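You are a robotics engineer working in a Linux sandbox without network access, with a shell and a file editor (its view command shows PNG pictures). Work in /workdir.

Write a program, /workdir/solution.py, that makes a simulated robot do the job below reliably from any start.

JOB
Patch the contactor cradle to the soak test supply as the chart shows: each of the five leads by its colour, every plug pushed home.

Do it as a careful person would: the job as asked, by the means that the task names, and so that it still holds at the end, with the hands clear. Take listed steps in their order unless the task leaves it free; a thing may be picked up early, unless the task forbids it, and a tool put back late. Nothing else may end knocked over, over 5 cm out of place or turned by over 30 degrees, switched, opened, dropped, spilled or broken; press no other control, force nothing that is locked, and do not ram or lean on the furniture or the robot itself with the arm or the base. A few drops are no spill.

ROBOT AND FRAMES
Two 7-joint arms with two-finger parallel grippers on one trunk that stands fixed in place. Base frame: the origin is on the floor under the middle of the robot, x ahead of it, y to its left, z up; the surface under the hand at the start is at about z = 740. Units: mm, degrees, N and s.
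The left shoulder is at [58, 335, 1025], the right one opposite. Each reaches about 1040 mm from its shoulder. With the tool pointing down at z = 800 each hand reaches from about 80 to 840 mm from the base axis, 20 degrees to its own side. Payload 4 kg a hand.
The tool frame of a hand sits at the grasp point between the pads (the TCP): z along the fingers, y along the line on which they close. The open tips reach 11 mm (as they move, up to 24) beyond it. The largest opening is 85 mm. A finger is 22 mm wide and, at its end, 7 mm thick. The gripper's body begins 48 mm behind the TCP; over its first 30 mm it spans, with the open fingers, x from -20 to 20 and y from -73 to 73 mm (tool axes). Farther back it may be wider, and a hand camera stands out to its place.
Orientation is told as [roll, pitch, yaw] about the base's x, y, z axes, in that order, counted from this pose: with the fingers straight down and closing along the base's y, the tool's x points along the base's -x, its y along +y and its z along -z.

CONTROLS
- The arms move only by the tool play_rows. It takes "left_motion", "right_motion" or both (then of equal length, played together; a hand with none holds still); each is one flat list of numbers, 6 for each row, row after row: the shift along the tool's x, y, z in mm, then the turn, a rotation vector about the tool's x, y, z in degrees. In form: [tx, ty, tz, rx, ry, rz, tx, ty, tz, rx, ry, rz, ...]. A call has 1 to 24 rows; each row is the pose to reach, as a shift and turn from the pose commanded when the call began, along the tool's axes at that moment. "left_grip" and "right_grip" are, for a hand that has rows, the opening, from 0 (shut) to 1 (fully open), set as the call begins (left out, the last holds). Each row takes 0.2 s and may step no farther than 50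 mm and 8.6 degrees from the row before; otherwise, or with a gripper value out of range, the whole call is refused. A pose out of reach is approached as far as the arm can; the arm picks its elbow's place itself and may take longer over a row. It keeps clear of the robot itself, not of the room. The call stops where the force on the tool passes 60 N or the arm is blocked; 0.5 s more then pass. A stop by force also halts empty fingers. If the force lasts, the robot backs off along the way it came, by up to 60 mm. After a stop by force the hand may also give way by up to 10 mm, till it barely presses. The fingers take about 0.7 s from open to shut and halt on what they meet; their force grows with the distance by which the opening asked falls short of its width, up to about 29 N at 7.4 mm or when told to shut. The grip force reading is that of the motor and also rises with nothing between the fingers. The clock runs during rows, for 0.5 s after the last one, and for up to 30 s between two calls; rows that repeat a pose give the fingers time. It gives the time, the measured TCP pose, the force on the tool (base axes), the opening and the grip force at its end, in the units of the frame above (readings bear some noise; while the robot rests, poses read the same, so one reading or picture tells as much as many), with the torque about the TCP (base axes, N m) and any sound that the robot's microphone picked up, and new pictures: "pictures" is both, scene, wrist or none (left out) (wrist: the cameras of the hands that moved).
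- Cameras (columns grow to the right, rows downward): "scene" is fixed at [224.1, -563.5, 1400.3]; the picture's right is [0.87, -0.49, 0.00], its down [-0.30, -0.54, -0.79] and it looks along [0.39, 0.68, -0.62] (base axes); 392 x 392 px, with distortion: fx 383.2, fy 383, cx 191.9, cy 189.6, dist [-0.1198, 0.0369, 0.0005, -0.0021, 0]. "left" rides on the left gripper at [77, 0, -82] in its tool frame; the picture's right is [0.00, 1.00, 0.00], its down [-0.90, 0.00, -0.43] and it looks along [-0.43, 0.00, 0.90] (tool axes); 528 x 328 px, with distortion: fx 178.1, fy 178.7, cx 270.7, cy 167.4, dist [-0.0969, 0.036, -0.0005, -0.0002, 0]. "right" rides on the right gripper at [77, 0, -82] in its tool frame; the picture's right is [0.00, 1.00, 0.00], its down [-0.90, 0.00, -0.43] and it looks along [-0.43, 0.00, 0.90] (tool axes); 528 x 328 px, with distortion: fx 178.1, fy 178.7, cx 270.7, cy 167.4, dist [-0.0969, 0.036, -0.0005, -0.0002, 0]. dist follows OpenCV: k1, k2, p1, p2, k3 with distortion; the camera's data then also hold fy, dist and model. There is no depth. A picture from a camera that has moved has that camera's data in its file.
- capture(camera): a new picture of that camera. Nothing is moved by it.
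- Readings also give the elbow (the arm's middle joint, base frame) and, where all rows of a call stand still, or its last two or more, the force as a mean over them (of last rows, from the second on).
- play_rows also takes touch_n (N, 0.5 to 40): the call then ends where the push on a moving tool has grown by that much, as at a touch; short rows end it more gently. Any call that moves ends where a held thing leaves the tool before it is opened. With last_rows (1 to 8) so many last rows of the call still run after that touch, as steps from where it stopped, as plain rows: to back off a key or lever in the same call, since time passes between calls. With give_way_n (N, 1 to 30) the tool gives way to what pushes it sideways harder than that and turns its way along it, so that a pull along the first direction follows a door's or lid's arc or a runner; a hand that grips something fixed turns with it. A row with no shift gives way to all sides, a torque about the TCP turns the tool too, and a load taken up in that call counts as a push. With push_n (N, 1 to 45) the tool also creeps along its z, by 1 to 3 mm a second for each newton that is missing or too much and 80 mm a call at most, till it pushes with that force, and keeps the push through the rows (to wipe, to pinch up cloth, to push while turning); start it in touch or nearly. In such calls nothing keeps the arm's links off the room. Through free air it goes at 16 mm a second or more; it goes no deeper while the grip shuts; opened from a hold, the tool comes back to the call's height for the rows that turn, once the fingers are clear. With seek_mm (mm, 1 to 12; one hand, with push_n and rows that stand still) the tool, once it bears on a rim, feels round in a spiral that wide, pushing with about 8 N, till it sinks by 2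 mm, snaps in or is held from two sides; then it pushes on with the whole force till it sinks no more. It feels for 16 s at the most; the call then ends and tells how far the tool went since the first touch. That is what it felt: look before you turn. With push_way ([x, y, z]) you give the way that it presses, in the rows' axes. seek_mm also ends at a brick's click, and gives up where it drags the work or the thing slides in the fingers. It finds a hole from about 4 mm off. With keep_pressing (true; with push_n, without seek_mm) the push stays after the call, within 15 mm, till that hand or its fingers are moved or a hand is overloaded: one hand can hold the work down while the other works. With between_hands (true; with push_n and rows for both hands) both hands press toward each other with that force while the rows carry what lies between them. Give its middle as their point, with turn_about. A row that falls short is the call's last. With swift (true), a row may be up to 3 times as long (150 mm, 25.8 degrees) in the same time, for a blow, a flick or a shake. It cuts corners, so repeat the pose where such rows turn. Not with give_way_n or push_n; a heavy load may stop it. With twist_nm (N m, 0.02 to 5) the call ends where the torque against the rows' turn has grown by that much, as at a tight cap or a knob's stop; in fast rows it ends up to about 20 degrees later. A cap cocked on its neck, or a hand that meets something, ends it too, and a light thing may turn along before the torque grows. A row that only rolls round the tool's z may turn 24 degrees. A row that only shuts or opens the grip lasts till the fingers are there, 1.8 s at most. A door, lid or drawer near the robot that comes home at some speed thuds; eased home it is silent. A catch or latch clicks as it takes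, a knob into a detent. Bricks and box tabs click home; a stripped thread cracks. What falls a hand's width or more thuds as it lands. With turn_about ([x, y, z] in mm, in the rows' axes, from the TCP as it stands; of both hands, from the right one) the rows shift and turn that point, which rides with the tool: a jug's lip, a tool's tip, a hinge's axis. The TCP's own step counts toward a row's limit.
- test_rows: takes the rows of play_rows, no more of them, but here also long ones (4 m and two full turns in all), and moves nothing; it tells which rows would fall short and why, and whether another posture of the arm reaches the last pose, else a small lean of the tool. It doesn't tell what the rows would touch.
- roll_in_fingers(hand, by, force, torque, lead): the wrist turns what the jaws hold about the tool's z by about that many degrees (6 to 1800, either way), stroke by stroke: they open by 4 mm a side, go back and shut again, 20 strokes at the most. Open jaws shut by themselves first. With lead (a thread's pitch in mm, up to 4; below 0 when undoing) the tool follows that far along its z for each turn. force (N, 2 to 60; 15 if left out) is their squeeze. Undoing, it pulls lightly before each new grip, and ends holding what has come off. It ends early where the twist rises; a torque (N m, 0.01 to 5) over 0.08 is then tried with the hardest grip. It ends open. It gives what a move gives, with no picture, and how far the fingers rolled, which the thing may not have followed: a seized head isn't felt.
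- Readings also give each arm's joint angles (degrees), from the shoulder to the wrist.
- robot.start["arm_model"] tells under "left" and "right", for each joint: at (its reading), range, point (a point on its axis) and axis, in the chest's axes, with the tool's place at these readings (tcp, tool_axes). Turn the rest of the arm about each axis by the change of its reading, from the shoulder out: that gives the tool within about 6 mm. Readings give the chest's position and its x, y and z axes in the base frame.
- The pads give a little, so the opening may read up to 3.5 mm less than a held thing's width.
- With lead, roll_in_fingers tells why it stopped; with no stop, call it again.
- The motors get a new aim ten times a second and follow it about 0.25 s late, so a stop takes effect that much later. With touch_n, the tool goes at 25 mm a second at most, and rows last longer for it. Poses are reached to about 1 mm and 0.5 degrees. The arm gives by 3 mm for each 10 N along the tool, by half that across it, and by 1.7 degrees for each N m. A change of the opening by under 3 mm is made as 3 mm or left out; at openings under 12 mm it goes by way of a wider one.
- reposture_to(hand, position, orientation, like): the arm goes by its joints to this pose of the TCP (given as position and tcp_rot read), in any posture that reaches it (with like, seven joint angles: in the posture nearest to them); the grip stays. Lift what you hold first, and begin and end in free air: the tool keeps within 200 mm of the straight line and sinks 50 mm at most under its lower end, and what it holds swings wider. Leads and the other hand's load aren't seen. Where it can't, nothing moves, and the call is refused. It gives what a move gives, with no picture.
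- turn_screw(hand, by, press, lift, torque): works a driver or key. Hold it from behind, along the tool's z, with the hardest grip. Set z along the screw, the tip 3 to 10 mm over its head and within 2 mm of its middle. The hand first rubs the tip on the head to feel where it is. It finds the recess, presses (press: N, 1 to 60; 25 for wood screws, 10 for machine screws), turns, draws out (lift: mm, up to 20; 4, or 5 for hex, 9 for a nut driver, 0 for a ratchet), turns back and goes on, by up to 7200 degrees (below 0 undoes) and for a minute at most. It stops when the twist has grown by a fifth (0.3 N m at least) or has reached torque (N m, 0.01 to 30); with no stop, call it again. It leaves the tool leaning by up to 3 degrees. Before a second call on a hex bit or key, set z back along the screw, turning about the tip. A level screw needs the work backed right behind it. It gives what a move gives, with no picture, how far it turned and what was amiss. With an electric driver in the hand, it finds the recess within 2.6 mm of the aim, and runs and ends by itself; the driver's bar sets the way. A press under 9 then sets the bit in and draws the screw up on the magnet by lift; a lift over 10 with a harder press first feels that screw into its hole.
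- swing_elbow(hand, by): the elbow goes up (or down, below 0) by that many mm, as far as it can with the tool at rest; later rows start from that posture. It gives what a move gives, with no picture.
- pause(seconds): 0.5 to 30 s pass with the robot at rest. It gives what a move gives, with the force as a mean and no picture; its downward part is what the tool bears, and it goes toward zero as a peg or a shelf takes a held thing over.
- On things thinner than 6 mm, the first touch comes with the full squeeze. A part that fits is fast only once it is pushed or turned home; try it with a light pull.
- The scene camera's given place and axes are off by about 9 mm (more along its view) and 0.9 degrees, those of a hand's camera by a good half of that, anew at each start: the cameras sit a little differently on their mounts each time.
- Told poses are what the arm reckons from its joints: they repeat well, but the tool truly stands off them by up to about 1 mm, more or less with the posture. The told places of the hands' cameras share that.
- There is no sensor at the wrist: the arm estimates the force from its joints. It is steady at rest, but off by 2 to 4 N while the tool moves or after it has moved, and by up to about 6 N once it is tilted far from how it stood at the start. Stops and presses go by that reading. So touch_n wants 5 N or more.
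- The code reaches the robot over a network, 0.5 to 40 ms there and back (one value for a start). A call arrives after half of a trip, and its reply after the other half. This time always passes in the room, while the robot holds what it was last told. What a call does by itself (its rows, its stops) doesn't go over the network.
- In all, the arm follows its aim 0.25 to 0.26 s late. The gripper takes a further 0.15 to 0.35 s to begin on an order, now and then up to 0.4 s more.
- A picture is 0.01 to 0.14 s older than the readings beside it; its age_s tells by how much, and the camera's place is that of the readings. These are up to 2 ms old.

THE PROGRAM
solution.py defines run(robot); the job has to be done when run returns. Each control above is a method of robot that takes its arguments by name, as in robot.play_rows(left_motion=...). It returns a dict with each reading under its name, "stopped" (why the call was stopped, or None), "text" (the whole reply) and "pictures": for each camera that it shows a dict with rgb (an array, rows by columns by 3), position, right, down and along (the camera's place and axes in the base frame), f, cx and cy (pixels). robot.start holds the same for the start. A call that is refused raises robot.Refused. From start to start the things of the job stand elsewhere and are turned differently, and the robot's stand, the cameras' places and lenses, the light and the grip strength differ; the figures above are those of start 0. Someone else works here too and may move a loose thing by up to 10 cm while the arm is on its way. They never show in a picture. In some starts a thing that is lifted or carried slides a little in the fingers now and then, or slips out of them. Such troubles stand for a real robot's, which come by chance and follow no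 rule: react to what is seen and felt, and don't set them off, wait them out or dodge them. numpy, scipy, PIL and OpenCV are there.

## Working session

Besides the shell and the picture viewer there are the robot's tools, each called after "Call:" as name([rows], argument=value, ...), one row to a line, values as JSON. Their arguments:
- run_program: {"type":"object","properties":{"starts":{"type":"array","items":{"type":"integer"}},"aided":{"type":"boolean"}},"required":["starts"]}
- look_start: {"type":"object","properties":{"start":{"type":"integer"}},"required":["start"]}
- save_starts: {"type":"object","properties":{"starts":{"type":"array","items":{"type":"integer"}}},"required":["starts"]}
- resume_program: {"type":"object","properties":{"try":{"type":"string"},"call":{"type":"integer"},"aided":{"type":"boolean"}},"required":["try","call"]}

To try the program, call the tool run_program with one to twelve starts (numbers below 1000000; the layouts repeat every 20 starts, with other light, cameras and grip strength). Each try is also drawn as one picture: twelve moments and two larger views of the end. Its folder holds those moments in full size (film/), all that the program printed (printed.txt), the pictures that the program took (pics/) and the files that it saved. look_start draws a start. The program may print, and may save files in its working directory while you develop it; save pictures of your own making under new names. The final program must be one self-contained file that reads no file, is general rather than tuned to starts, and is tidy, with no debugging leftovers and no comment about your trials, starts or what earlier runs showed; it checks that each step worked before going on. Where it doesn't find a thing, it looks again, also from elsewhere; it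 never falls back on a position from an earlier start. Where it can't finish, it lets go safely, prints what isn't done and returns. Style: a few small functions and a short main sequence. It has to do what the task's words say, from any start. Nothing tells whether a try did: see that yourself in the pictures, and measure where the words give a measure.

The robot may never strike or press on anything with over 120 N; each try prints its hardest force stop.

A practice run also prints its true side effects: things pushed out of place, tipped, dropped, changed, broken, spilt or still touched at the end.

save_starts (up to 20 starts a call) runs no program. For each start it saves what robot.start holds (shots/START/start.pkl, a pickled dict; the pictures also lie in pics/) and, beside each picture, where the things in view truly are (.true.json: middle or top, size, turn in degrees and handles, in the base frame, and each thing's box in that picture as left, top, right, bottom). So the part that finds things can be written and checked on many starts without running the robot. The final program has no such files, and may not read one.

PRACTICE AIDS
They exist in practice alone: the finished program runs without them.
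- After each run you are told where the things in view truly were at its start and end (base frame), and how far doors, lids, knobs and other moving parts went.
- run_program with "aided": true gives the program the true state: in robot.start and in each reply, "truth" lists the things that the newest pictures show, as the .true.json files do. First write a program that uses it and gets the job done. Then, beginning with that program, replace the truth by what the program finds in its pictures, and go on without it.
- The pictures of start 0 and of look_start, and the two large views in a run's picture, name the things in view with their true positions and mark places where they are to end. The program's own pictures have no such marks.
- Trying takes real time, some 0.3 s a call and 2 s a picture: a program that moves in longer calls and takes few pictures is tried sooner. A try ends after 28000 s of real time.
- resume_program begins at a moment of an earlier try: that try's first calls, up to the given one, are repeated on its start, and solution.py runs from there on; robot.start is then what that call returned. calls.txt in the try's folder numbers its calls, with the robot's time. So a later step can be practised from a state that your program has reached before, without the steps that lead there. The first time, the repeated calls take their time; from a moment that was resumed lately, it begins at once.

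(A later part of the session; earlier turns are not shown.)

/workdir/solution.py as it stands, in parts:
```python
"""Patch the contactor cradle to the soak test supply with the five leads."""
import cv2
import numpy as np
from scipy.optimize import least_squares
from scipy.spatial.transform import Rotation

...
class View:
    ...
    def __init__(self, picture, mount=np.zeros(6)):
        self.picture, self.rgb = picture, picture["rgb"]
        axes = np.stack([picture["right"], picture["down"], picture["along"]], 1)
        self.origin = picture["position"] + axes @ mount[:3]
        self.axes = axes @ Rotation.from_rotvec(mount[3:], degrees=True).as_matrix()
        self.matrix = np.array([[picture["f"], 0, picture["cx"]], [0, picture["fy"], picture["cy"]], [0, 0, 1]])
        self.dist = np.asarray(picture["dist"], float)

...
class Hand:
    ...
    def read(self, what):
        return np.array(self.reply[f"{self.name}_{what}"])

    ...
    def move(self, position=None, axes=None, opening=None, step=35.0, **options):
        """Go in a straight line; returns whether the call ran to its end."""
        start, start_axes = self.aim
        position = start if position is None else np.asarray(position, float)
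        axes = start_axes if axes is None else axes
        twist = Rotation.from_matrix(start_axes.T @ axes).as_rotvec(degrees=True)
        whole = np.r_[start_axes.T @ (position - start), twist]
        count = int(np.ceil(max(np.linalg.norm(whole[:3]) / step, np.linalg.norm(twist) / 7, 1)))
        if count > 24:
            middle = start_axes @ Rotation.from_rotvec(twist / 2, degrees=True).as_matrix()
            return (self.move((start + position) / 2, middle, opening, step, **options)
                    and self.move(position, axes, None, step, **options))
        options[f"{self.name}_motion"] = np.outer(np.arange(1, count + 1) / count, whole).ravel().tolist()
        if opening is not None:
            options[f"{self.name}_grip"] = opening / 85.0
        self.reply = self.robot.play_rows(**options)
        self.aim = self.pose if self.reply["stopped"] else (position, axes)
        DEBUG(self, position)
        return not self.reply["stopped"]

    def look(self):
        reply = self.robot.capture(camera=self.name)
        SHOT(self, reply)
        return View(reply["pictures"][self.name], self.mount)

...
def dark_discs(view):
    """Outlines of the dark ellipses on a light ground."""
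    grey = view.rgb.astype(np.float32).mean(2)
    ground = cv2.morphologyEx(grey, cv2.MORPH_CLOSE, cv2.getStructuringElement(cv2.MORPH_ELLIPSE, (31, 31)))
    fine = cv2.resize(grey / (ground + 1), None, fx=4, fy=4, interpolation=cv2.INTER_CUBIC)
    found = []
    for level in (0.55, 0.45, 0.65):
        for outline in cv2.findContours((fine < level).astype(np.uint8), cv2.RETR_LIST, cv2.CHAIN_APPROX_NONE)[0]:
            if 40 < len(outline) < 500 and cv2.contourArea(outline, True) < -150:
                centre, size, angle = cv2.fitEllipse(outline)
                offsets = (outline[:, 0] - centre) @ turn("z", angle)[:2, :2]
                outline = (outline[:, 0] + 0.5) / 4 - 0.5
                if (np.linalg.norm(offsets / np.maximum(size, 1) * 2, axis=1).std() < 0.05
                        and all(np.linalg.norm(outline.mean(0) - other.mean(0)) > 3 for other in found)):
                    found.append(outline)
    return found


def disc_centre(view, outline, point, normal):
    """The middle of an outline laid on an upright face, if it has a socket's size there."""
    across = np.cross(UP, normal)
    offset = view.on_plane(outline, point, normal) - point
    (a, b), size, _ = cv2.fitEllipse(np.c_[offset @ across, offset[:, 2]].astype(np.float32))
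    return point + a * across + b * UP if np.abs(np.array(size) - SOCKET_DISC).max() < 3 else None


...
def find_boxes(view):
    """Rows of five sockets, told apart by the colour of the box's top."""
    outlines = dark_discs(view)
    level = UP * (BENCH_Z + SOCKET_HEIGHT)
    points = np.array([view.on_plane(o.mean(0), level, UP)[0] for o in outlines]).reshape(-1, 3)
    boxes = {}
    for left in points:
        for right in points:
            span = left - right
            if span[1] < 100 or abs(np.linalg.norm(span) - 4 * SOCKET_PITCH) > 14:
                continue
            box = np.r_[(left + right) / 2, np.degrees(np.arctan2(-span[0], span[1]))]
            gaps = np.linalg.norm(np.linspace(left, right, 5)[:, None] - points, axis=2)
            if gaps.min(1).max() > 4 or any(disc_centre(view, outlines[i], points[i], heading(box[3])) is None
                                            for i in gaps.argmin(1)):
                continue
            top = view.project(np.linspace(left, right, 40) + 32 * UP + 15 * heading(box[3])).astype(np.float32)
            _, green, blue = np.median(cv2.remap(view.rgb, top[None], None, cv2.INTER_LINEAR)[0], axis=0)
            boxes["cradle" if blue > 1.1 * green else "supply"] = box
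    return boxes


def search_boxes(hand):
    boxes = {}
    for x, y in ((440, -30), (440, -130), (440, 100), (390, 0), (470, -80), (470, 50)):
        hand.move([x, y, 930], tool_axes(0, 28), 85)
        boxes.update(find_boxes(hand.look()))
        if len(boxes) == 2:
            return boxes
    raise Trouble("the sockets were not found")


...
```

```bash
cd /workdir && cat > main.py <<'EOF'
"""Patch the contactor cradle to the soak test supply with the five leads.

A tool pose is [x, y, z, roll, pitch, yaw]. A plug is [x, y, z, yaw, pitch]: the middle of its body and the way its
pin points. A socket or a box is [x, y, z, yaw]: the middle of its face and the yaw of a plug in it.
"""
from functools import cached_property
from itertools import product

import cv2
import numpy as np
from scipy.optimize import least_squares
from scipy.spatial.transform import Rotation

# The chart: lead colour -> (supply socket, cradle socket); and the sockets as labelled from left to right.
CHART = {"brown": ("L1", "1"), "red": ("24 V", "A1"), "blue": ("0 V", "A2"), "black": ("L2", "3"), "grey": ("L3", "5")}
LABELS = {"supply": ("L1", "L2", "L3", "24 V", "0 V"), "cradle": ("A1", "1", "3", "5", "A2")}
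COLOURS = tuple(CHART)

BENCH_Z = 740.0
SOCKET_PITCH, SOCKET_HEIGHT, SOCKET_DISC = 36.0, 38.0, 15.5
PLUG_HALF, PLUG_FRONT, PLUG_TIP = 6.5, 15.0, 33.0
TILT, OPENING, SAFE_Z = 12.0, 22.0, 840.0
FINGER_ROW = 200  # the fingers hide the picture from this row on
UP = np.array([0.0, 0.0, 1.0])

# Points on the outline of the gripper and its camera, in the tool frame.
GRIPPER = np.array([(i * x, j * y, z) for i, j in product((-1, 0, 1), repeat=2) for x, y, z in (
    (11, 18, 24), (12, 23, -6), (16, 27, -14), (20, 42, -21), (20, 55, -46), (25, 68, -66), (40, 68, -100))]
    + list(product((60, 105), (-25, 25), (-60, -100))))


class Trouble(Exception):
    """A step did not work."""


def require(condition, complaint):
    if not condition:
        raise Trouble(complaint)


def turn(axes, *angles):
    return Rotation.from_euler(axes, angles[0] if len(angles) == 1 else angles, degrees=True).as_matrix()


def heading(yaw):
    return turn("z", yaw)[:, 0]


def bearing(vector):
    return np.degrees(np.arctan2(vector[1], vector[0]))


def tool_pose(position, yaw, tilt=TILT):
    return np.r_[position, 0.0, -tilt, yaw]


def shifted(pose, shift):
    return np.r_[pose[:3] + shift, pose[3:]]


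def tool_axes(pose):
    return turn("xyz", *pose[3:]) * [-1, 1, -1]


def plug_axes(plug):
    return turn("yz", -plug[4], plug[3])


def ramp(values, low, high):
    return np.clip((values - low) / (high - low), 0, 1)


def grid(*ranges):
    return np.stack(np.meshgrid(*ranges, indexing="ij"), -1)


# ---------------------------------------------------------------- cameras and hands

class View:
    """A picture with its camera model, corrected by the camera's seat on the hand."""

    def __init__(self, picture, mount=np.zeros(6), bench=None):
        self.picture, self.rgb, self.bench = picture, picture["rgb"].astype(np.float32), bench
        axes = np.stack([picture["right"], picture["down"], picture["along"]], 1)
        self.origin = picture["position"] + axes @ mount[:3]
        self.axes = axes @ Rotation.from_rotvec(mount[3:], degrees=True).as_matrix()
        self.matrix = np.array([[picture["f"], 0, picture["cx"]], [0, picture["fy"], picture["cy"]], [0, 0, 1]])
        self.dist = np.asarray(picture["dist"], float)

    def project(self, points):
        local = (np.asarray(points) - self.origin) @ self.axes
        depth = np.maximum(local[..., 2], 1.0)
        x, y = local[..., 0] / depth, local[..., 1] / depth
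        k1, k2, p1, p2, k3 = self.dist
        r = np.minimum(x * x + y * y, 9.0)
        gain = 1 + r * (k1 + r * (k2 + r * k3))
        u = x * gain + 2 * p1 * x * y + p2 * (r + 2 * x * x)
        v = y * gain + p1 * (r + 2 * y * y) + 2 * p2 * x * y
        return np.stack([u, v], -1) * np.diag(self.matrix)[:2] + self.matrix[:2, 2]

    def on_plane(self, pixels, point, normal):
        pixels = np.asarray(pixels, float).reshape(-1, 1, 2)
        flat = cv2.undistortPointsIter(pixels, self.matrix, self.dist, None, None, (3, 30, 1e-6))[:, 0]
        rays = np.c_[flat, np.ones(len(flat))] @ self.axes.T
        return self.origin + rays * ((point - self.origin) @ normal / (rays @ normal))[:, None]

    def sample(self, layers, points):
        """The layers' values where these points show; NaN outside the picture."""
        pixels = self.project(points).astype(np.float32).reshape(len(points), -1, 2)
        values = [cv2.remap(layer, pixels, None, cv2.INTER_LINEAR, borderValue=np.nan) for layer in cv2.split(layers)]
        return np.stack(values, -1).reshape(*np.shape(points)[:-1], -1)

    @cached_property
    def shades(self):
        """How much each pixel looks like each lead's colour, judged against the bench's local shade."""
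        tone = np.log((self.rgb + 6) / (self.bench + 6))
        red, green, blue = cv2.split(tone)
        wood = (abs(red - green - 0.03) < 0.1) & (abs(green - blue - 0.1) < 0.2) & (red > -1.1)
        wood = cv2.erode(wood.astype(np.float32), None)[..., None]
        local = cv2.GaussianBlur(tone * wood, None, 10) / (cv2.GaussianBlur(wood, None, 10)[..., None] + 0.002)
        red, green, blue = cv2.split(tone - local)
        light = np.maximum(red, blue)
        yellowish = ramp(green - blue - 0.8 * (red - green), -0.05, 0.05)
        fringe = np.maximum(cv2.dilate(ramp(blue - red, 0.55, 0.75), None, iterations=2),
                            cv2.dilate(ramp(light, -0.9, -1.0), None))
        shades = {"red": ramp(red - green, 0.2, 0.7) * (1 - yellowish),
                  "brown": ramp(red - blue + 0.6 * np.minimum(red, 0), 0.15, 0.6) * yellowish * ramp(green, 0, -0.12),
                  "blue": ramp(blue - red, 0.5, 1.1), "grey": ramp(blue - red, 0.1, 0.3) * (1 - fringe)}
        shades = {colour: shade * ramp(light, -1.3, -0.9) for colour, shade in shades.items()}
        shades["black"] = np.clip(ramp(light, -0.45, -1.0) - sum(shades.values()), 0, 1)
        return cv2.merge([shades[colour] for colour in COLOURS])


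class Hand:
    """One arm, with what its camera has learnt: its seat, the bench's colour and the boxes' places."""

    def __init__(self, robot, name):
        self.robot, self.name, self.side = robot, name, 1 if name == "left" else -1
        self.reply, self.mount, self.bench, self.boxes = robot.start, np.zeros(6), None, {}
        self.rest = tool_pose([380, 480 * self.side, 1030], 60 * self.side, 0)

    def read(self, what):
        return np.array(self.reply[f"{self.name}_{what}"])

    def unwound(self, pose):
        """The same pose, with its yaw counted the way round that this wrist can turn."""
        return np.r_[pose[:5], self.side * ((self.side * pose[5] + 110) % 360 - 110)]

    @property
    def pose(self):
        return self.unwound(np.r_[self.read("position"), self.read("tcp_rot")])

    @property
    def middle(self):
        return np.mean(list(self.boxes.values()), axis=0)

    def socket(self, label):
        name = next(name for name, labels in LABELS.items() if label in labels)
        return np.r_[box_sockets(self.boxes[name])[LABELS[name].index(label)], self.boxes[name][3]]

    def play(self, poses, opening=None, **options):
        start = self.pose
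        axes = tool_axes(start)
        options[f"{self.name}_motion"] = np.ravel([
            np.r_[(pose - start)[:3] @ axes, Rotation.from_matrix(axes.T @ tool_axes(pose)).as_rotvec(degrees=True)]
            for pose in poses]).tolist()
        if opening is not None:
            options[f"{self.name}_grip"] = opening / 85.0
        self.reply = self.robot.play_rows(**options)
        return not self.reply["stopped"]

    def move(self, goal, step=40.0, **options):
        """Go in a straight line; returns whether the tool got there."""
        start, goal = self.pose, self.unwound(goal)
        count = np.ceil(max(np.linalg.norm((goal - start)[:3]) / step, np.abs(goal - start)[3:].sum() / 8, 1))
        path = np.r_[np.linspace(start, goal, int(count) + 1)[1:], [goal]]
        return (all(self.play(part, **options) for part in np.array_split(path, len(path) // 20 + 1))
                and np.abs(self.pose - goal).max() < 6)

    def shift(self, by, step=40.0, **options):
        """Shift the pose last commanded, whatever load the tool bears."""
        count = int(np.ceil(np.linalg.norm(by) / step))
        return self.play([shifted(self.pose, by * (i + 1) / count) for i in range(count)], **options)

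    def grip(self, opening):
        self.play([self.pose], opening)
        return self.read("width")

    def rise(self, height=SAFE_Z):
        if self.pose[2] < height - 5:
            self.move(shifted(self.pose, UP * (height - self.pose[2])))

    def park(self):
        self.rise(900)
        self.move(self.rest, step=48)

    def unfold(self):
        """Take the posture with the elbow out, in which the wrist can turn freely over the bench."""
        self.move(np.r_[self.rest[0], self.pose[1], self.rest[2] + 30, self.pose[3:]])
        self.reply = self.robot.reposture_to(hand=self.name, position=self.rest[:3].tolist(),
                                             orientation=self.rest[3:].tolist(), like=[-55, 12, -40, 100, 8, 72, 137])

    def look(self, pose=None, **options):
        if pose is not None:
            self.rise(min(SAFE_Z, pose[2]))
            self.move(np.r_[pose[0], self.side * max(self.side * pose[1], -260), pose[2:]], **options)
        return View(self.robot.capture(camera=self.name)["pictures"][self.name], self.mount, self.bench)

    def facing(self, offset, yaw=0.0, tilt=TILT, origin=None):
        """A pose given along the boxes' axes, from the middle of their faces or from a socket."""
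        origin = self.middle if origin is None else origin
        return tool_pose(origin[:3] + turn("z", origin[3]) @ offset, origin[3] + yaw, tilt)


# ---------------------------------------------------------------- finding the sockets

def dark_discs(view):
    """Outlines of the dark ellipses on a light ground."""
    grey = view.rgb.mean(2)
    ground = cv2.morphologyEx(grey, cv2.MORPH_CLOSE, cv2.getStructuringElement(cv2.MORPH_ELLIPSE, (31, 31)))
    fine = cv2.resize(grey / (ground + 1), None, fx=4, fy=4, interpolation=cv2.INTER_CUBIC)
    found = []
    for level in (0.55, 0.45, 0.65):
        for outline in cv2.findContours((fine < level).astype(np.uint8), cv2.RETR_LIST, cv2.CHAIN_APPROX_NONE)[0]:
            if 40 < len(outline) < 500 and cv2.contourArea(outline, True) < -150:
                centre, size, angle = cv2.fitEllipse(outline)
                offsets = (outline[:, 0] - centre) @ turn("z", angle)[:2, :2]
                outline = (outline[:, 0] + 0.5) / 4 - 0.5
                if (np.linalg.norm(offsets / np.maximum(size, 1) * 2, axis=1).std() < 0.05
                        and all(np.linalg.norm(outline.mean(0) - other.mean(0)) > 3 for other in found)):
                    found.append(outline)
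    return found


def disc_centre(view, outline, point, normal):
    """The middle of an outline laid on an upright face, if it has a socket's size there."""
    across = np.cross(UP, normal)
    offset = view.on_plane(outline, point, normal) - point
    (a, b), size, _ = cv2.fitEllipse(np.c_[offset @ across, offset[:, 2]].astype(np.float32))
    return point + a * across + b * UP if np.abs(np.array(size) - SOCKET_DISC).max() < 3 else None


def box_sockets(box):
    return box[:3] + np.outer(np.arange(2, -3, -1) * SOCKET_PITCH, heading(box[3] + 90))


def in_boxes(boxes, points, margin=0.0):
    """Whether the points lie in a box, in the controls on the supply or in the contactor on the cradle."""
    inside = False
    for name, box in boxes.items():
        depth, across, height = np.moveaxis((points - box[:3]) @ turn("z", box[3]), -1, 0)
        for front, half, top in ((0, 106, 33), (15, 30, 125) if name == "cradle" else (25, 90, 60)):
            inside = inside | (depth > front - margin) & (abs(across) < half + margin) & (height < top + margin)
    return inside


def find_boxes(view):
    """Rows of five sockets, told apart by the colour of the box's top."""
    outlines = dark_discs(view)
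    level = UP * (BENCH_Z + SOCKET_HEIGHT)
    points = np.array([view.on_plane(outline.mean(0), level, UP)[0] for outline in outlines])
    boxes = {}
    for left, right in product(points, repeat=2):
        span = left - right
        if span[1] < 100 or abs(np.linalg.norm(span) - 4 * SOCKET_PITCH) > 14:
            continue
        box = np.r_[(left + right) / 2, bearing(span) - 90]
        gaps = np.linalg.norm(np.linspace(left, right, 5)[:, None] - points, axis=2)
        if gaps.min(1).max() < 4 and all(disc_centre(view, outlines[i], points[i], heading(box[3])) is not None
                                         for i in gaps.argmin(1)):
            top = np.linspace(left, right, 40) + 32 * UP + 15 * heading(box[3])
            _, green, blue = np.nanmedian(view.sample(view.rgb, top), axis=0)
            boxes["cradle" if blue > 1.1 * green else "supply"] = box
    return boxes


def search_boxes(hand):
    boxes = {}
    for x, y in ((440, -30), (440, -130), (440, 100), (390, 0), (470, -80), (470, 50), (390, 130), (390, -130)):
        boxes.update(find_boxes(hand.look(tool_pose([x, y, 930], 0, 28), opening=85)))
        if len(boxes) == 2:
            return boxes
    raise Trouble("the sockets were not found")


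def sight_sockets(view, boxes):
    """The free sockets in a view, as (box, index, pixel)."""
    seen = []
    for outline, (name, box) in product(dark_discs(view), boxes.items()):
        centre = disc_centre(view, outline, box[:3], heading(box[3]))
        if centre is not None:
            gaps = np.linalg.norm(box_sockets(box) - centre, axis=1)
            if gaps.min() < 14:
                seen.append((name, gaps.argmin(), view.project(centre)))
    return seen


def finger_midline(view, rgb, pose):
    """A point midway between the fingers, and the column in which it shows."""
    axes, across = tool_axes(pose), np.arange(11, 29, 0.1)
    edges = []
    for side in (1, -1):
        points = pose[:3] + grid([11], side * across, np.arange(12, 20))[0] @ axes.T
        profile = cv2.GaussianBlur(view.sample(rgb, points).mean((1, 2)), (1, 31), 0)[:, 0]
        edges.append(side * across[np.gradient(profile).argmax()])
    point = pose[:3] + axes @ [11, 0, 16]
    return point, view.project(point + axes[:, 1] * np.mean(edges))[0]


def survey(hand, boxes):
    """Fit the boxes' places and the camera's seat to views from several sides; note the bench's colour."""
    hand.boxes = boxes
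    views = [hand.look(hand.facing([-170, hand.side * aside, 90], tilt=0), opening=OPENING) for aside in (85, 60, 35)]
    midpoint, column = finger_midline(views[-1], np.max([view.rgb for view in views], axis=0), hand.pose)
    bench = hand.middle[:3] + grid(np.arange(-260, -130, 4), np.arange(-100, 100, 4), [-SOCKET_HEIGHT])
    hand.bench = np.nanmedian([view.sample(view.rgb, bench) for view in views], axis=(0, 1, 2, 3))
    sights = []
    for back, aside, height, yaw, tilt in ((110, 90, 75, -30, 12), (100, 60, 45, 0, 25), (90, 0, 90, 0, 0),
                                           (100, -60, 45, 0, 25), (110, -90, 75, 30, 12), (80, 0, 62, 0, 12)):
        view = hand.look(hand.facing([-back, hand.side * aside, height], hand.side * yaw, tilt), opening=85)
        sights.append((view.picture, sight_sockets(view, boxes)))

    def unpack(values):
        return values[:6], dict(zip(boxes, values[6:].reshape(-1, 4)))

    def errors(values):
        mount, guess = unpack(values)
        out = [mount / [30, 30, 30, 3, 3, 3], [box[2] - BENCH_Z - SOCKET_HEIGHT for box in guess.values()],
               [2 * (View(views[-1].picture, mount).project(midpoint)[0] - column)]]
        for picture, seen in sights:
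            view = View(picture, mount)
            out += [view.project(box_sockets(guess[name])[index]) - pixel for name, index, pixel in seen]
        return np.concatenate(out)

    require(all(sum(sight[0] == name for _, seen in sights for sight in seen) >= 6 for name in boxes),
            "too few sockets could be measured")
    fit = least_squares(errors, np.r_[np.zeros(6), np.ravel(list(boxes.values()))], loss="soft_l1")
    hand.mount, hand.boxes = unpack(fit.x)


# ---------------------------------------------------------------- finding plugs and cords

def shades_at(views, boxes, points):
    """Each view's lead shades at these points; NaN where the fingers or the boxes hide them."""
    out = []
    for view in views:
        shades = view.sample(view.shades[:FINGER_ROW], points)
        rays = (view.origin - points) / (view.origin - points)[..., 2:]
        for rise in (-5, 25, 60):
            shades[in_boxes(boxes, points + rise * rays)] = np.nan
        out.append(shades)
    return np.array(out)


def plug_template(yaw):
    """Weights, on a 2 mm raster, that favour a plug's body with its cord behind it and nothing around it."""
    along, aside = np.moveaxis(grid(*[np.arange(-46, 47, 2)] * 2) @ turn("z", yaw)[:2, :2], -1, 0)
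    template = 0
    for start, end, inner, outer, weight in ((-13, 13, -9, 5, 1), (-40, -18, -9, 3, 0.4), (21, 45, -9, 9, -0.8),
                                             (-30, 20, 13, 19, -0.8), (-45, -24, 6, 12, -0.4)):
        part = (ramp(along, start - 1, start + 1) * ramp(along, end + 1, end - 1)
                * ramp(abs(aside), inner - 1, inner + 1) * ramp(abs(aside), outer + 1, outer - 1))
        template = template + weight * part / part.sum()
    return template


def find_plugs(views, boxes, colour, centre, reach):
    """The plugs of this colour that lie on the bench around a place, the clearest first."""
    points = grid(*[np.arange(c - r, c + r, 2.0) for c, r in zip(centre, reach)], [BENCH_Z + PLUG_HALF])[:, :, 0]
    seen = shades_at(views, boxes, points)[..., COLOURS.index(colour)]
    shade = (np.nansum(seen, 0) / np.maximum(np.isfinite(seen).sum(0), 1)).astype(np.float32)
    yaws = np.arange(-180, 180, 10)
    scores = np.stack([cv2.filter2D(shade, -1, plug_template(yaw)) for yaw in yaws], -1)
    best, plugs = scores.max(-1), []
    while best.max() > 0.62:
        at = np.unravel_index(best.argmax(), best.shape)
        plugs.append(np.r_[points[at], yaws[scores[at].argmax()], 0])
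        best[(abs((points - points[at]) @ plug_axes(plugs[-1])) < [45, 12, 1]).all(-1)] = 0
    return plugs


def block_cover(view, pixels, plug, start, end, half):
    """How much a square block along the plug's axis covers each pixel."""
    outline = view.project(plug[:3] + list(product((start, end), (-half, half), (-half, half))) @ plug_axes(plug).T)
    outline = outline[cv2.convexHull(outline.astype(np.float32), returnPoints=False)[:, 0]]
    edges = np.roll(outline, -1, 0) - outline
    normals = np.c_[edges[:, 1], -edges[:, 0]] / np.linalg.norm(edges, axis=1)[:, None]
    return ramp((pixels @ normals.T - (outline * normals).sum(1)).max(1), 1.2, -1.2)


def fit_plug(views, colour, guess, spread, front=45):
    """Match a plug's outline to the views. The rows of spread are the ways in which it may differ from the guess."""
    patches = []
    for view in views:
        pixels = grid(np.arange(view.rgb.shape[1]), np.arange(FINGER_ROW)).reshape(-1, 2)
        pixels = pixels[block_cover(view, pixels, guess, -28, front, 12) > 0]
        shades = dict(zip(COLOURS, view.shades[pixels[:, 1], pixels[:, 0]].T))
        clear = 1 - sum(shade for name, shade in shades.items() if name not in (colour, "grey"))
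        patches.append((view, pixels, shades[colour], shades["grey"], np.maximum(clear, 0)))

    def errors(values):
        plug, out = guess + values @ spread, [values]
        for view, pixels, own, metal, clear in patches:
            body = np.maximum(block_cover(view, pixels, plug, -PLUG_FRONT, PLUG_FRONT, PLUG_HALF),
                              block_cover(view, pixels, plug, -25, -PLUG_FRONT, 3.2))
            pin = block_cover(view, pixels, plug, PLUG_FRONT, PLUG_TIP, 1.5) * (1 - body)
            out += [clear * (body + pin - own)] if colour == "grey" else [clear * (1 - metal) * (body - own),
                                                                          clear * (pin - metal)]
        return np.concatenate(out)

    return guess + least_squares(errors, np.zeros(len(spread)), max_nfev=25).x @ spread


def lead_points(views, boxes, centre):
    """The points around a place at which all views agree on a lead, as rows of x, y, z and the colour's index."""
    heights = BENCH_Z + np.arange(-6, 48, 3)
    points = grid(np.arange(-140, 70, 2) + centre[0], np.arange(-110, 110, 2) + centre[1], heights)
    seen = shades_at(views, boxes, points)
    solid = np.where(np.isfinite(seen).sum(0) > 1, np.fmin.reduce(seen), 0)
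    i, j, colour = np.nonzero(solid[:, :, 2:].max(2) > 0.5)
    weight = solid[i, j, :, colour] ** 3
    return np.c_[points[i, j, 0, :2], weight @ heights / weight.sum(1), colour]


def loose_plugs(hand, colour, count):
    """Look over the bench, from more places if need be, till that many plugs of the colour are found."""
    plugs = []
    for places in (((-150, -60, 0), (-90, 90, 12)), ((-110, 200, 12), (-200, 160, 0)),
                   ((-110, -160, 12), (-220, -120, 0))):
        views = [hand.look(hand.facing([x, y, 170], tilt=tilt), opening=OPENING) for x, y, tilt in places]
        for plug in find_plugs(views, hand.boxes, colour, hand.middle[:2] + [-110, 70], (230, 340)):
            if all(np.linalg.norm((plug - other)[:2]) > 12 for other in plugs):
                plugs.append(plug)
        if len(plugs) >= count:
            break
    return plugs[:count]


def examine(hand, colour, plug):
    """Look closely from three sides; returns the plug as it lies now, and the leads around it."""
    ahead, across, _ = (plug[:3] - hand.middle[:3]) @ turn("z", hand.middle[3])
    views = []
    for dx, dy, height in ((-10, -55, 65), (45, 0, 85), (-10, 55, 65)):
        x = min(ahead + dx, -40)
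        tilt = np.clip(np.degrees(np.arctan2(ahead - x + 80, height + 110)) - 22, 0, 25)
        views.append(hand.look(hand.facing([x, np.clip(across + dy, -300, 360), height], tilt=tilt), opening=OPENING))
    plugs = find_plugs(views, hand.boxes, colour, plug[:2], (80, 80))
    plugs = [other for other in plugs if np.linalg.norm((other - plug)[:2]) < 22]
    require(plugs, "the plug is not where it was seen")
    plug = fit_plug(views, colour, plugs[0], np.diag([5, 5, 0.7, 10, 1.5]))
    return plug, lead_points(views, hand.boxes, plug)


def seat_gap(hand, colour, label):
    """How far the plug in this socket stands out from home; None if there is no plug of this colour."""
    socket = hand.socket(label)
    views = [hand.look(hand.facing([-45, aside, 65], origin=socket, tilt=8), opening=OPENING) for aside in (-22, 22)]
    way = heading(socket[3])
    home = np.r_[socket[:3] - (PLUG_FRONT + 1) * way, socket[3], 0]
    gaps = np.arange(-4, 22)
    rear = home[:3] + grid(-gaps, [0], [0]).reshape(-1, 1, 3) * 0 - np.outer(gaps, way)[:, None] + grid(
        np.arange(-14, -2, 2), (-4.5, 4.5), [0]).reshape(-1, 3) @ plug_axes(home).T
    fill = np.nanmean([view.sample(view.shades, rear)[..., COLOURS.index(colour)] for view in views], axis=(0, 2))
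    if fill.max() < 0.6:
        return None
    guess = shifted(home, -way * max(gaps[fill > 0.85 * fill.max()].max() - 5, 0))
    spread = np.array([np.r_[3 * way, 0, 0], np.r_[0.3 * heading(socket[3] + 90), 0, 0]])
    return (home - fit_plug(views, colour, guess, spread, front=-10))[:3] @ way


# ---------------------------------------------------------------- handling

def hindrance(hand, pose, points, half_width=19):
    """How much is in the fingers' way on going down to this pose; cords flat on the bench count little."""
    if in_boxes(hand.boxes, pose[:3] + GRIPPER @ tool_axes(pose).T, margin=3).any():
        return 1000.0
    tip = pose[:3] + tool_axes(pose) @ [0, 0, 24]
    along, aside, height = ((points[:, :3] - tip) @ turn("z", pose[5])).T
    flare = 0.22 * np.maximum(height, 0)
    under = (along < 13) & (along > -13 - flare) & (abs(aside) < half_width + flare)
    return np.sum(under * (0.05 + ramp(height, -4, 2)))


def grasp_pose(plug, along=0.0, higher=0.0):
    return tool_pose(plug[:3] + plug_axes(plug) @ [along - 7, 0, 21 + higher], plug[3], TILT + plug[4])


def without_lead(points, colour, line):
    """The points that do not belong to the lead running along this line."""
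    near = np.linalg.norm(points[:, None, :2] - line[:, :2], axis=2).min(1) < 11
    return points[~(near & (points[:, 3] == COLOURS.index(colour)))]


def trace_cord(points, colour, plug):
    """Follow a lead from its plug's pin backwards, in steps of 5 mm; rows of x, y, z and yaw."""
    own = points[points[:, 3] == COLOURS.index(colour), :3]
    line = [np.r_[plug[:3] + along * plug_axes(plug)[:, 0], plug[3]] for along in range(20, -26, -5)]
    while len(line) < 32:
        yaws = line[-1][3] + np.arange(-24, 25, 4)
        ahead = line[-1][:3] - np.array([np.outer((5, 10, 15, 20), heading(yaw)) for yaw in yaws])
        support = np.exp(-np.sum((ahead[:, :, None, :2] - own[:, :2]) ** 2, axis=-1) / 8).sum(2)
        best = np.minimum(support, 5).dot((2, 1.5, 1, 1)).argmax()
        if support[best].sum() < 2.5:
            break
        near = np.linalg.norm(own[:, :2] - ahead[best, 0, :2], axis=1) < 5
        line.append(np.r_[ahead[best, 0, :2], np.median(own[near, 2]) if near.any() else line[-1][2], yaws[best]])
    return np.array(line)


def go_down(hand, pose, opening=OPENING):
    """Come down on a pose from above, feeling the way for the last stretch."""
    require(hand.move(shifted(pose, UP * (SAFE_Z + 5 - pose[2])), opening=opening), "the place is out of reach")
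    hand.move(shifted(pose, UP * 45), step=25)
    hand.move(pose, step=5, touch_n=8)
    require(np.abs(hand.pose - pose).max() < 4.5, "something is under the fingers")


def tug(hand, line, others):
    """Take a lead by its cord and draw its plug out to a clearer place."""
    def hold(point):
        return tool_pose([*point[:2], max(point[2] - 2, BENCH_Z + 1.5) + 24], point[3], 0)

    require(len(line) > 12, "the cord was not found")
    index = min(range(12, len(line)), key=lambda i: hindrance(hand, hold(line[i]), others, 15) + 0.15 * i)
    require(hindrance(hand, hold(line[index]), others, 15) < 1000, "the cord is too near the boxes")

    def outcome(drag):
        distance, yaw = drag
        track = np.r_[line[:index], [np.r_[line[index, :3] - heading(yaw) * d, yaw] for d in range(0, distance + 1, 5)]]
        end = track[4 + distance // 5]
        swept = max(hindrance(hand, shifted(hold(point), UP * 8), others, 9) for point in track[index::2])
        return hindrance(hand, grasp_pose(np.r_[end[:2], BENCH_Z + PLUG_HALF, end[3], 0]), others, 24) + (
            0.3 * swept + distance / 25 + abs(yaw - line[index, 3]) / 30)

    distance, yaw = min(product((35, 50, 65, 80), line[index, 3] + np.arange(-60, 61, 20)), key=outcome)
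    go_down(hand, hold(line[index]), opening=15)
    require(1 < hand.grip(0) < 6, "the cord was missed")
    hand.shift(UP * 8)
    hand.move(tool_pose(hand.pose[:3] - distance * heading(yaw), yaw, 0), step=5, touch_n=10)
    hand.shift(UP * -5)
    hand.grip(15)


def take(hand, plug, pose):
    """Grip a plug and lift it; returns the place of its pin's tip in the tool frame."""
    go_down(hand, pose)
    require(abs(hand.grip(0) - 2 * PLUG_HALF) < 1.3, "the fingers did not close on the plug alone")
    along, _, height = (plug[:3] - hand.pose[:3]) @ plug_axes(plug)
    tip = plug_axes(plug) @ [along + PLUG_TIP, 0, height] @ tool_axes(hand.pose)
    # Drawing the plug back first sheds any cord that lies across its pin.
    hand.shift(3 * UP - 35 * heading(plug[3]), step=10)
    hand.rise()
    return tip


def holding(hand):
    return abs(hand.read("width") - 2 * PLUG_HALF) < 2


def push(hand, socket, tip):
    """Push the held plug in from just before a socket; returns how deep its pin is and whether it snapped."""
    way, idle, aim = heading(socket[3]), hand.read("force"), hand.pose[:3]
    depth, snapped = -6.0, False
    for stride in [14] + [4] * 14:
        hand.shift(stride * way, step=2)
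        aim = aim + stride * way
        before, depth = depth, (hand.pose[:3] + tool_axes(hand.pose) @ tip - socket[:3]) @ way
        force = (idle - hand.read("force")) @ way
        limit = 10 if depth < 4 else 20 if snapped else 45
        if hand.reply["stopped"] or depth > 22 or (force > limit and depth - before < 1.5):
            break
        snapped = snapped or "snap" in hand.reply["text"]
    if not hand.reply["stopped"]:
        hand.shift(hand.pose[:3] - aim, step=8)
    return depth, snapped


def insert(hand, label, tip):
    """Bring the held plug to its socket and push it home, feeling for the hole if the pin meets the rim."""
    socket = hand.socket(label)
    axes = tool_axes(hand.facing([0, 0, 0], origin=socket))

    def before(gap, aside=0.0, above=0.0):
        return shifted(hand.facing([-gap, aside, above], origin=socket), -axes @ tip)

    require(hand.move(before(50, 0, 35), step=15), "the plug could not be carried to its socket")
    hand.move(before(10, 0, 14), step=15)
    for aside, above in ((0, 0), (0, 2.5), (0, -2.5), (2.3, 0), (-2.3, 0), (0, 5), (0, -5)):
        hand.move(before(7, aside, above), step=8)
        hand.move(before(6, aside, above))
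        require(holding(hand), "the plug slipped out")
        depth, snapped = push(hand, socket, tip)
        if depth > 4:
            require(snapped or depth > 13, "the plug jammed")
            return
    raise Trouble("the hole was not found")


def put_back(hand, pose):
    """Lay a held plug down where it was taken."""
    if holding(hand):
        hand.shift(-35 * heading(hand.pose[5]), step=10)
        hand.rise()
        pose = shifted(pose, -20 * heading(pose[5]))
        if hand.move(shifted(pose, UP * (SAFE_Z - pose[2])), step=15):
            hand.move(shifted(pose, UP * 45), step=15)
        hand.move(shifted(hand.pose, UP * (pose[2] + 2 - hand.pose[2])), step=5, touch_n=6)


def plug_in(hand, plug, pose, label):
    tip = take(hand, plug, pose)
    try:
        insert(hand, label, tip)
    except Trouble:
        put_back(hand, pose)
        raise
    hand.grip(OPENING)
    hand.shift(45 * UP - 10 * heading(hand.pose[5]), step=15)


# ---------------------------------------------------------------- the job

def strain(hand, place):
    """How awkward it is for a hand to hold a plug at this place: mostly the stretch of its arm."""
    pose = hand.unwound(tool_pose(place[:3] + 20 * UP, place[3]))
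    wrist = pose[:3] - 310 * tool_axes(pose)[:, 2]
    return np.linalg.norm(wrist - [58, 335 * hand.side, 1025]) + 8 * max(-hand.side * pose[5] - 35, 0)


class Job:
    def __init__(self, robot):
        self.hands = [Hand(robot, "left"), Hand(robot, "right")]
        self.hand = self.hands[1]
        self.gaps = {label: None for labels in CHART.values() for label in labels}

    def prepare(self):
        for hand in self.hands:
            hand.unfold()
        boxes = search_boxes(self.hand)
        for hand in reversed(self.hands):
            survey(self.use(hand), boxes)

    def use(self, hand):
        if hand is not self.hand:
            self.hand.park()
            self.hand = hand
        return hand

    def best_hand(self, *places):
        """The hand that reaches these places best, with a leaning to the one at work."""
        return self.use(min(self.hands, key=lambda hand: max(520, *(strain(hand, place) for place in places))
                            - 20 * (hand is self.hand)))

    def inspect(self, colour, label):
        if strain(self.hand, self.hand.socket(label)) > 660:
            self.best_hand(self.hand.socket(label))
        self.gaps[label] = seat_gap(self.hand, colour, label)

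    def missing(self, colour):
        return [label for label in CHART[colour] if self.gaps[label] is None or self.gaps[label] > 2.5]

    def next_plug(self, colour):
        """A plug and its socket: the left plug goes to the left box, and first the one that leaves its mate."""
        labels = self.missing(colour)
        for label in labels:
            if self.gaps[label] is not None:
                socket = self.hand.socket(label)
                return np.r_[socket[:3] - (PLUG_FRONT + 1 + self.gaps[label]) * heading(socket[3]), socket[3], 0], label
        plugs = sorted(loose_plugs(self.hand, colour, len(labels)), key=lambda plug: -plug[1])
        require(plugs, "no loose plug was found")
        pairs = list(zip(plugs, sorted(labels, key=lambda label: -self.hand.socket(label)[1])))
        if len(pairs) == 2:
            outward = [(self.hand.socket(label) - plug[:4])[1] * side for (plug, label), side in zip(pairs, (1, -1))]
            pairs = [pairs[int(np.argmin([abs(way) + 1000 * (way < -25) for way in outward]))]]
        return pairs[0]

    def advance(self, colour, tolerance):
        """Seat one plug of a lead, or draw it clear if more than the tolerance is in the fingers' way."""
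        plug, label = self.next_plug(colour)
        hand = self.best_hand(plug, self.hand.socket(label))
        pose = grasp_pose(plug)
        if self.gaps[label] is None:
            plug, points = examine(hand, colour, plug)
            line = trace_cord(points, colour, plug)
            others = without_lead(points, colour, line)
            cost, pose = min(((hindrance(hand, pose, others) + 0.3 * abs(along) + 0.5 * higher, pose)
                              for along, higher in product((0, 3, -3, -6), (0, 3))
                              for pose in [grasp_pose(plug, along, higher)]), key=lambda choice: choice[0])
            if cost > tolerance:
                return tug(hand, line, others)
        self.gaps[label] = None
        plug_in(hand, plug, pose, label)
        self.inspect(colour, label)

    def patch(self, colour):
        for attempt in range(7):
            if not self.missing(colour):
                return
            try:
                self.advance(colour, tolerance=8 + 3 * attempt)
            except Trouble as trouble:
                print(f"{colour} lead: {trouble}")
                self.hand.grip(OPENING)
            self.hand.rise()


def run(robot):
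    job = Job(robot)
    try:
        job.prepare()
        for _ in range(3):
            for colour in CHART:
                job.patch(colour)
            for label, colour in sorted(((label, colour) for colour in CHART for label in CHART[colour]),
                                        key=lambda pair: -job.hand.side * job.hand.socket(pair[0])[1]):
                job.inspect(colour, label)
            if not any(job.missing(colour) for colour in CHART):
                break
    except (Trouble, robot.Refused) as trouble:
        print(f"Stopped: {trouble}")
    job.hand.park()
    for colour in CHART:
        for label in job.missing(colour):
            print(f"Not done: the {colour} lead is not home in socket {label}.")
EOF
cat > debug.py <<'EOF'


# ======================= development logging =======================
import builtins, pickle, sys, time, traceback
np.set_printoptions(precision=1, suppress=True, linewidth=220)
_OUT = open('log.txt', 'w'); _LOG = []; _STACK = []; _S = dict(clock=0, truth=None, calls=0)
def print(*a): builtins.print(f"! {_S['clock']:.0f}s", *a, file=_OUT, flush=True)
def _say(*a): builtins.print(*a, file=_OUT, flush=True)
def _tplugs():
    for t in _S['truth'] or []:
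        if t['name'].endswith(' plug'): yield t
class _Proxy:
    def __init__(s, r): s.r = r; s.start = r.start; s.Refused = r.Refused
    def __getattr__(s, n):
        def call(**k):
            rep = getattr(s.r, n)(**k); _S['calls'] += 1
            _S['clock'] = rep.get('clock', _S['clock'])
            if n == 'capture': _S['truth'] = rep.get('truth'); _S['pic'] = rep['pictures'][k['camera']]
            return rep
        return call
_play = Hand.play
def _play2(h, poses, opening=None, **o):
    ok = _play(h, poses, opening, **o); r = h.reply
    heard = [l for l in r['text'].split('\n') if l.startswith('heard')]
    _say(f"  {_S['calls']} {h.name[0]} {r['clock']:.0f}s {_STACK[-1] if _STACK else ''}", poses[-1], 'e', (h.pose - poses[-1]), 'F', h.read('force'), 'w', h.read('width'), (r['stopped'] or '')[:60], *heard)
    if heard and not (_STACK[-1] == 'push' and heard == ['heard: snap']): _say('H', _S['calls'], _STACK[-1], *heard)
    if r['stopped']: _say('S', _S['calls'], _STACK[-1], r['stopped'][:70], h.read('force'))
    return ok
Hand.play = _play2
_look = Hand.look
def _look2(h, *a, **k):
    v = _look(h, *a, **k)
    _LOG.append(dict(tag=_STACK[-1] if _STACK else '', hand=h.name, pic=v.picture, truth=_S['truth'], mount=h.mount, bench=h.bench, pose=h.pose, width=h.read('width'), boxes=h.boxes, call=_S['calls']))
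    return v
Hand.look = _look2
def _near(p, colour=None):
    c = [t for t in _tplugs() if colour is None or t['name'].startswith(colour)]
    if not c: return ''
    t = min(c, key=lambda t: np.linalg.norm(t['centre'] - p[:3]))
    return f"true-fit {(np.array(t['centre']) - 4 * heading(p[3]) - p[:3]) @ turn('z', p[3])} tilt {t['tilt']}"
def _wrap(name, show=None, owner=None):
    f = getattr(owner, name) if owner else globals()[name]
    def g(*a, **k):
        _STACK.append(name)
        try: out = f(*a, **k)
        finally: _STACK.pop()
        if show: _say(show(out, *a, **k))
        return out
    if owner: setattr(owner, name, g)
    else: globals()[name] = g
def _held(h, tip):
    if not _S['truth']: return ''
    _STACK.append('held'); h.look(); _STACK.pop()
    P = h.pose; R = tool_axes(P)
    for t in _tplugs():
        if np.linalg.norm(t['centre'] - P[:3]) < 45:
            e = np.radians(t['tilt'] - 90); ax = heading(P[5]) * np.cos(e) + UP * np.sin(e)
            return f"tip err {(t['centre'] + 29 * ax - P[:3] - R @ tip) @ turn('z', P[5])} tilt {t['tilt']}"
    return 'held nothing'
_wrap('survey', lambda o, h, b: f"V {h.name} {h.mount} {[v for v in h.boxes.values()]} {h.bench}")
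_wrap('search_boxes'); _wrap('loose_plugs'); _wrap('go_down'); _wrap('put_back'); _wrap('insert'); _wrap('plug_in')
_wrap('examine', lambda o, h, c, p: f"E {c} {h.name[0]} pic {len(_LOG) - 3} call {_S['calls']} {o[0]} {_near(o[0], c)}")
_wrap('tug', lambda o, h, l, p: f"T tug done {_S['calls']}")
_wrap('take', lambda o, h, p, pose: f"G along/up {((pose[:3] - p[:3]) @ plug_axes(p))[[0, 2]] + [7, -21]} strain {strain(h, p):.0f} {_held(h, o)}")
_wrap('push', lambda o, h, s, tip: f"P depth {o[0]:.1f} {o[1]} off {(h.pose[:3] + tool_axes(h.pose) @ tip - s[:3])[1:]} strain {strain(h, s):.0f}")
_wrap('seat_gap', lambda o, h, c, l: f"C {c} {l} {h.name[0]} {o if o is None else round(o, 1)} " + _near(np.r_[h.socket(l)[:3] - 16 * heading(h.socket(l)[3]), h.socket(l)[3]], c)[9:])
_wrap('park', None, Hand); _wrap('unfold', None, Hand); _wrap('patch', None, Job)
_run = run
def run(robot):
    try: _run(_Proxy(robot))
    except Exception: _say('! CRASH', traceback.format_exc()); raise
    finally:
        _say('END', _S['clock'], 'cpu', round(time.process_time())); pickle.dump(_LOG, open('log.pkl', 'wb'))
EOF
cat > show.sh <<'EOF'
# show.sh RUN [pattern]
grep -E "^(${2:-[A-Z!]})" $1/log.txt | sed 's/\[ */[/g; s/ *\]/]/g; s/  */ /g; s/array//g' | awk '/^(E|V|END)/{printf "\n"} {printf "%s | ", $0} END{print ""}' | cut -c1-${3:-420}
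EOF
cat main.py debug.py > solution.py && python3 -c "import solution" && rm -f log.txt; wc -l main.py
```

```text
724 main.py
```

Call:
run_program(starts=[0,13], aided=true)

```text
start 0: the program ran to its end; ended at 1625 s after 1530 calls; force stops 0; side effects: none; picture: runs/010_start0/film.png
truly, at the start (base frame, mm): brown lead middle [340.0, -3.0, 743.0]; brown plug middle [451.0, 64.0, 746.0], turned -69.0 degrees; brown plug middle [468.0, 19.0, 746.0], turned -69.0 degrees; black lead middle [325.0, -160.0, 744.0]; black plug middle [451.0, -127.0, 747.0], turned -86.0 degrees; black plug middle [455.0, -174.0, 746.0], turned -86.0 degrees; grey lead middle [481.0, 217.0, 744.0]; grey plug middle [570.0, 313.0, 746.0], turned -54.0 degrees; grey plug middle [599.0, 274.0, 746.0], turned -54.0 degrees; red lead middle [414.0, 162.0, 743.0]; red plug middle [540.0, 195.0, 747.0], turned -85.0 degrees; red plug middle [544.0, 148.0, 746.0], turned -85.0 degrees; blue lead middle [395.0, -96.0, 743.0]; blue plug middle [524.0, -45.0, 746.0], turned -77.0 degrees; blue plug middle [517.0, -95.0, 746.0], turned -76.0 degrees; grease pen middle [610.0, -270.0, 795.0], turned -90.0 degrees
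truly, at the end (base frame, mm): brown lead middle [471.0, 87.0, 761.0]; brown plug middle [582.0, 212.0, 778.0], turned -90.0 degrees; brown plug middle [582.0, -34.0, 778.0], turned -90.0 degrees; black lead middle [443.0, -86.0, 752.0]; black plug middle [582.0, -70.0, 778.0], turned -90.0 degrees; black plug middle [505.0, -6.0, 748.0], turned -39.0 degrees; grey lead middle [439.0, 92.0, 754.0]; grey plug middle [429.0, 228.0, 746.0], turned -6.0 degrees; grey plug middle [558.0, 157.0, 750.0], turned -52.0 degrees; red lead middle [459.0, 41.0, 757.0]; red plug middle [582.0, 104.0, 778.0], turned -90.0 degrees; red plug middle [582.0, 2.0, 778.0], turned -90.0 degrees; blue lead middle [444.0, -110.0, 752.0]; blue plug middle [544.0, -7.0, 746.0], turned -59.0 degrees; blue plug middle [582.0, -142.0, 778.0], turned -90.0 degrees; black thumb nut middle [440.0, 539.0, 855.0], turned -90.0 degrees

start 13: the program ran to its end; ended at 1366 s after 1296 calls; force stops 0; side effects: caddy pen tipped; caddy pen was pushed out of place; picture: runs/010_start13/film.png
truly, at the start (base frame, mm): brown lead middle [473.0, 60.0, 744.0]; brown plug middle [590.0, 9.0, 746.0], turned -127.0 degrees; brown plug middle [566.0, -34.0, 746.0], turned -124.0 degrees; black lead middle [407.0, -272.0, 743.0]; black plug middle [512.0, -202.0, 746.0], turned -59.0 degrees; black plug middle [537.0, -243.0, 746.0], turned -59.0 degrees; grey lead middle [425.0, 184.0, 743.0]; grey plug middle [553.0, 210.0, 746.0], turned -89.0 degrees; grey plug middle [554.0, 162.0, 746.0], turned -90.0 degrees; red lead middle [437.0, 125.0, 745.0]; red plug middle [551.0, 139.0, 747.0], turned -110.0 degrees; red plug middle [573.0, 69.0, 747.0], turned -99.0 degrees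; blue lead middle [453.0, -97.0, 743.0]; blue plug middle [583.0, -90.0, 746.0], turned -98.0 degrees; blue plug middle [576.0, -137.0, 746.0], turned -98.0 degrees; scrap tray middle [425.0, 360.0, 753.0], turned -90.0 degrees
truly, at the end (base frame, mm): brown lead middle [523.0, 30.0, 760.0]; brown plug middle [632.0, 162.0, 778.0], turned -90.0 degrees; brown plug middle [632.0, -84.0, 778.0], turned -90.0 degrees; black lead middle [547.0, 3.0, 755.0]; black plug middle [608.0, 89.0, 752.0], turned 76.0 degrees; black plug middle [632.0, -120.0, 778.0], turned -96.0 degrees; grey lead middle [542.0, -36.0, 769.0]; grey plug middle [632.0, 90.0, 778.0], turned -89.0 degrees; grey plug middle [632.0, -156.0, 778.0], turned -90.0 degrees; red lead middle [551.0, -22.0, 759.0]; red plug middle [632.0, -48.0, 778.0], turned -90.0 degrees; red plug middle [632.0, 54.0, 778.0], turned -28.0 degrees; blue lead middle [499.0, -148.0, 750.0]; blue plug middle [616.0, -79.0, 746.0], turned -81.0 degrees; blue plug middle [632.0, -192.0, 778.0], turned -90.0 degrees; arc cover middle [490.0, 540.0, 841.0], turned -90.0 degrees
```

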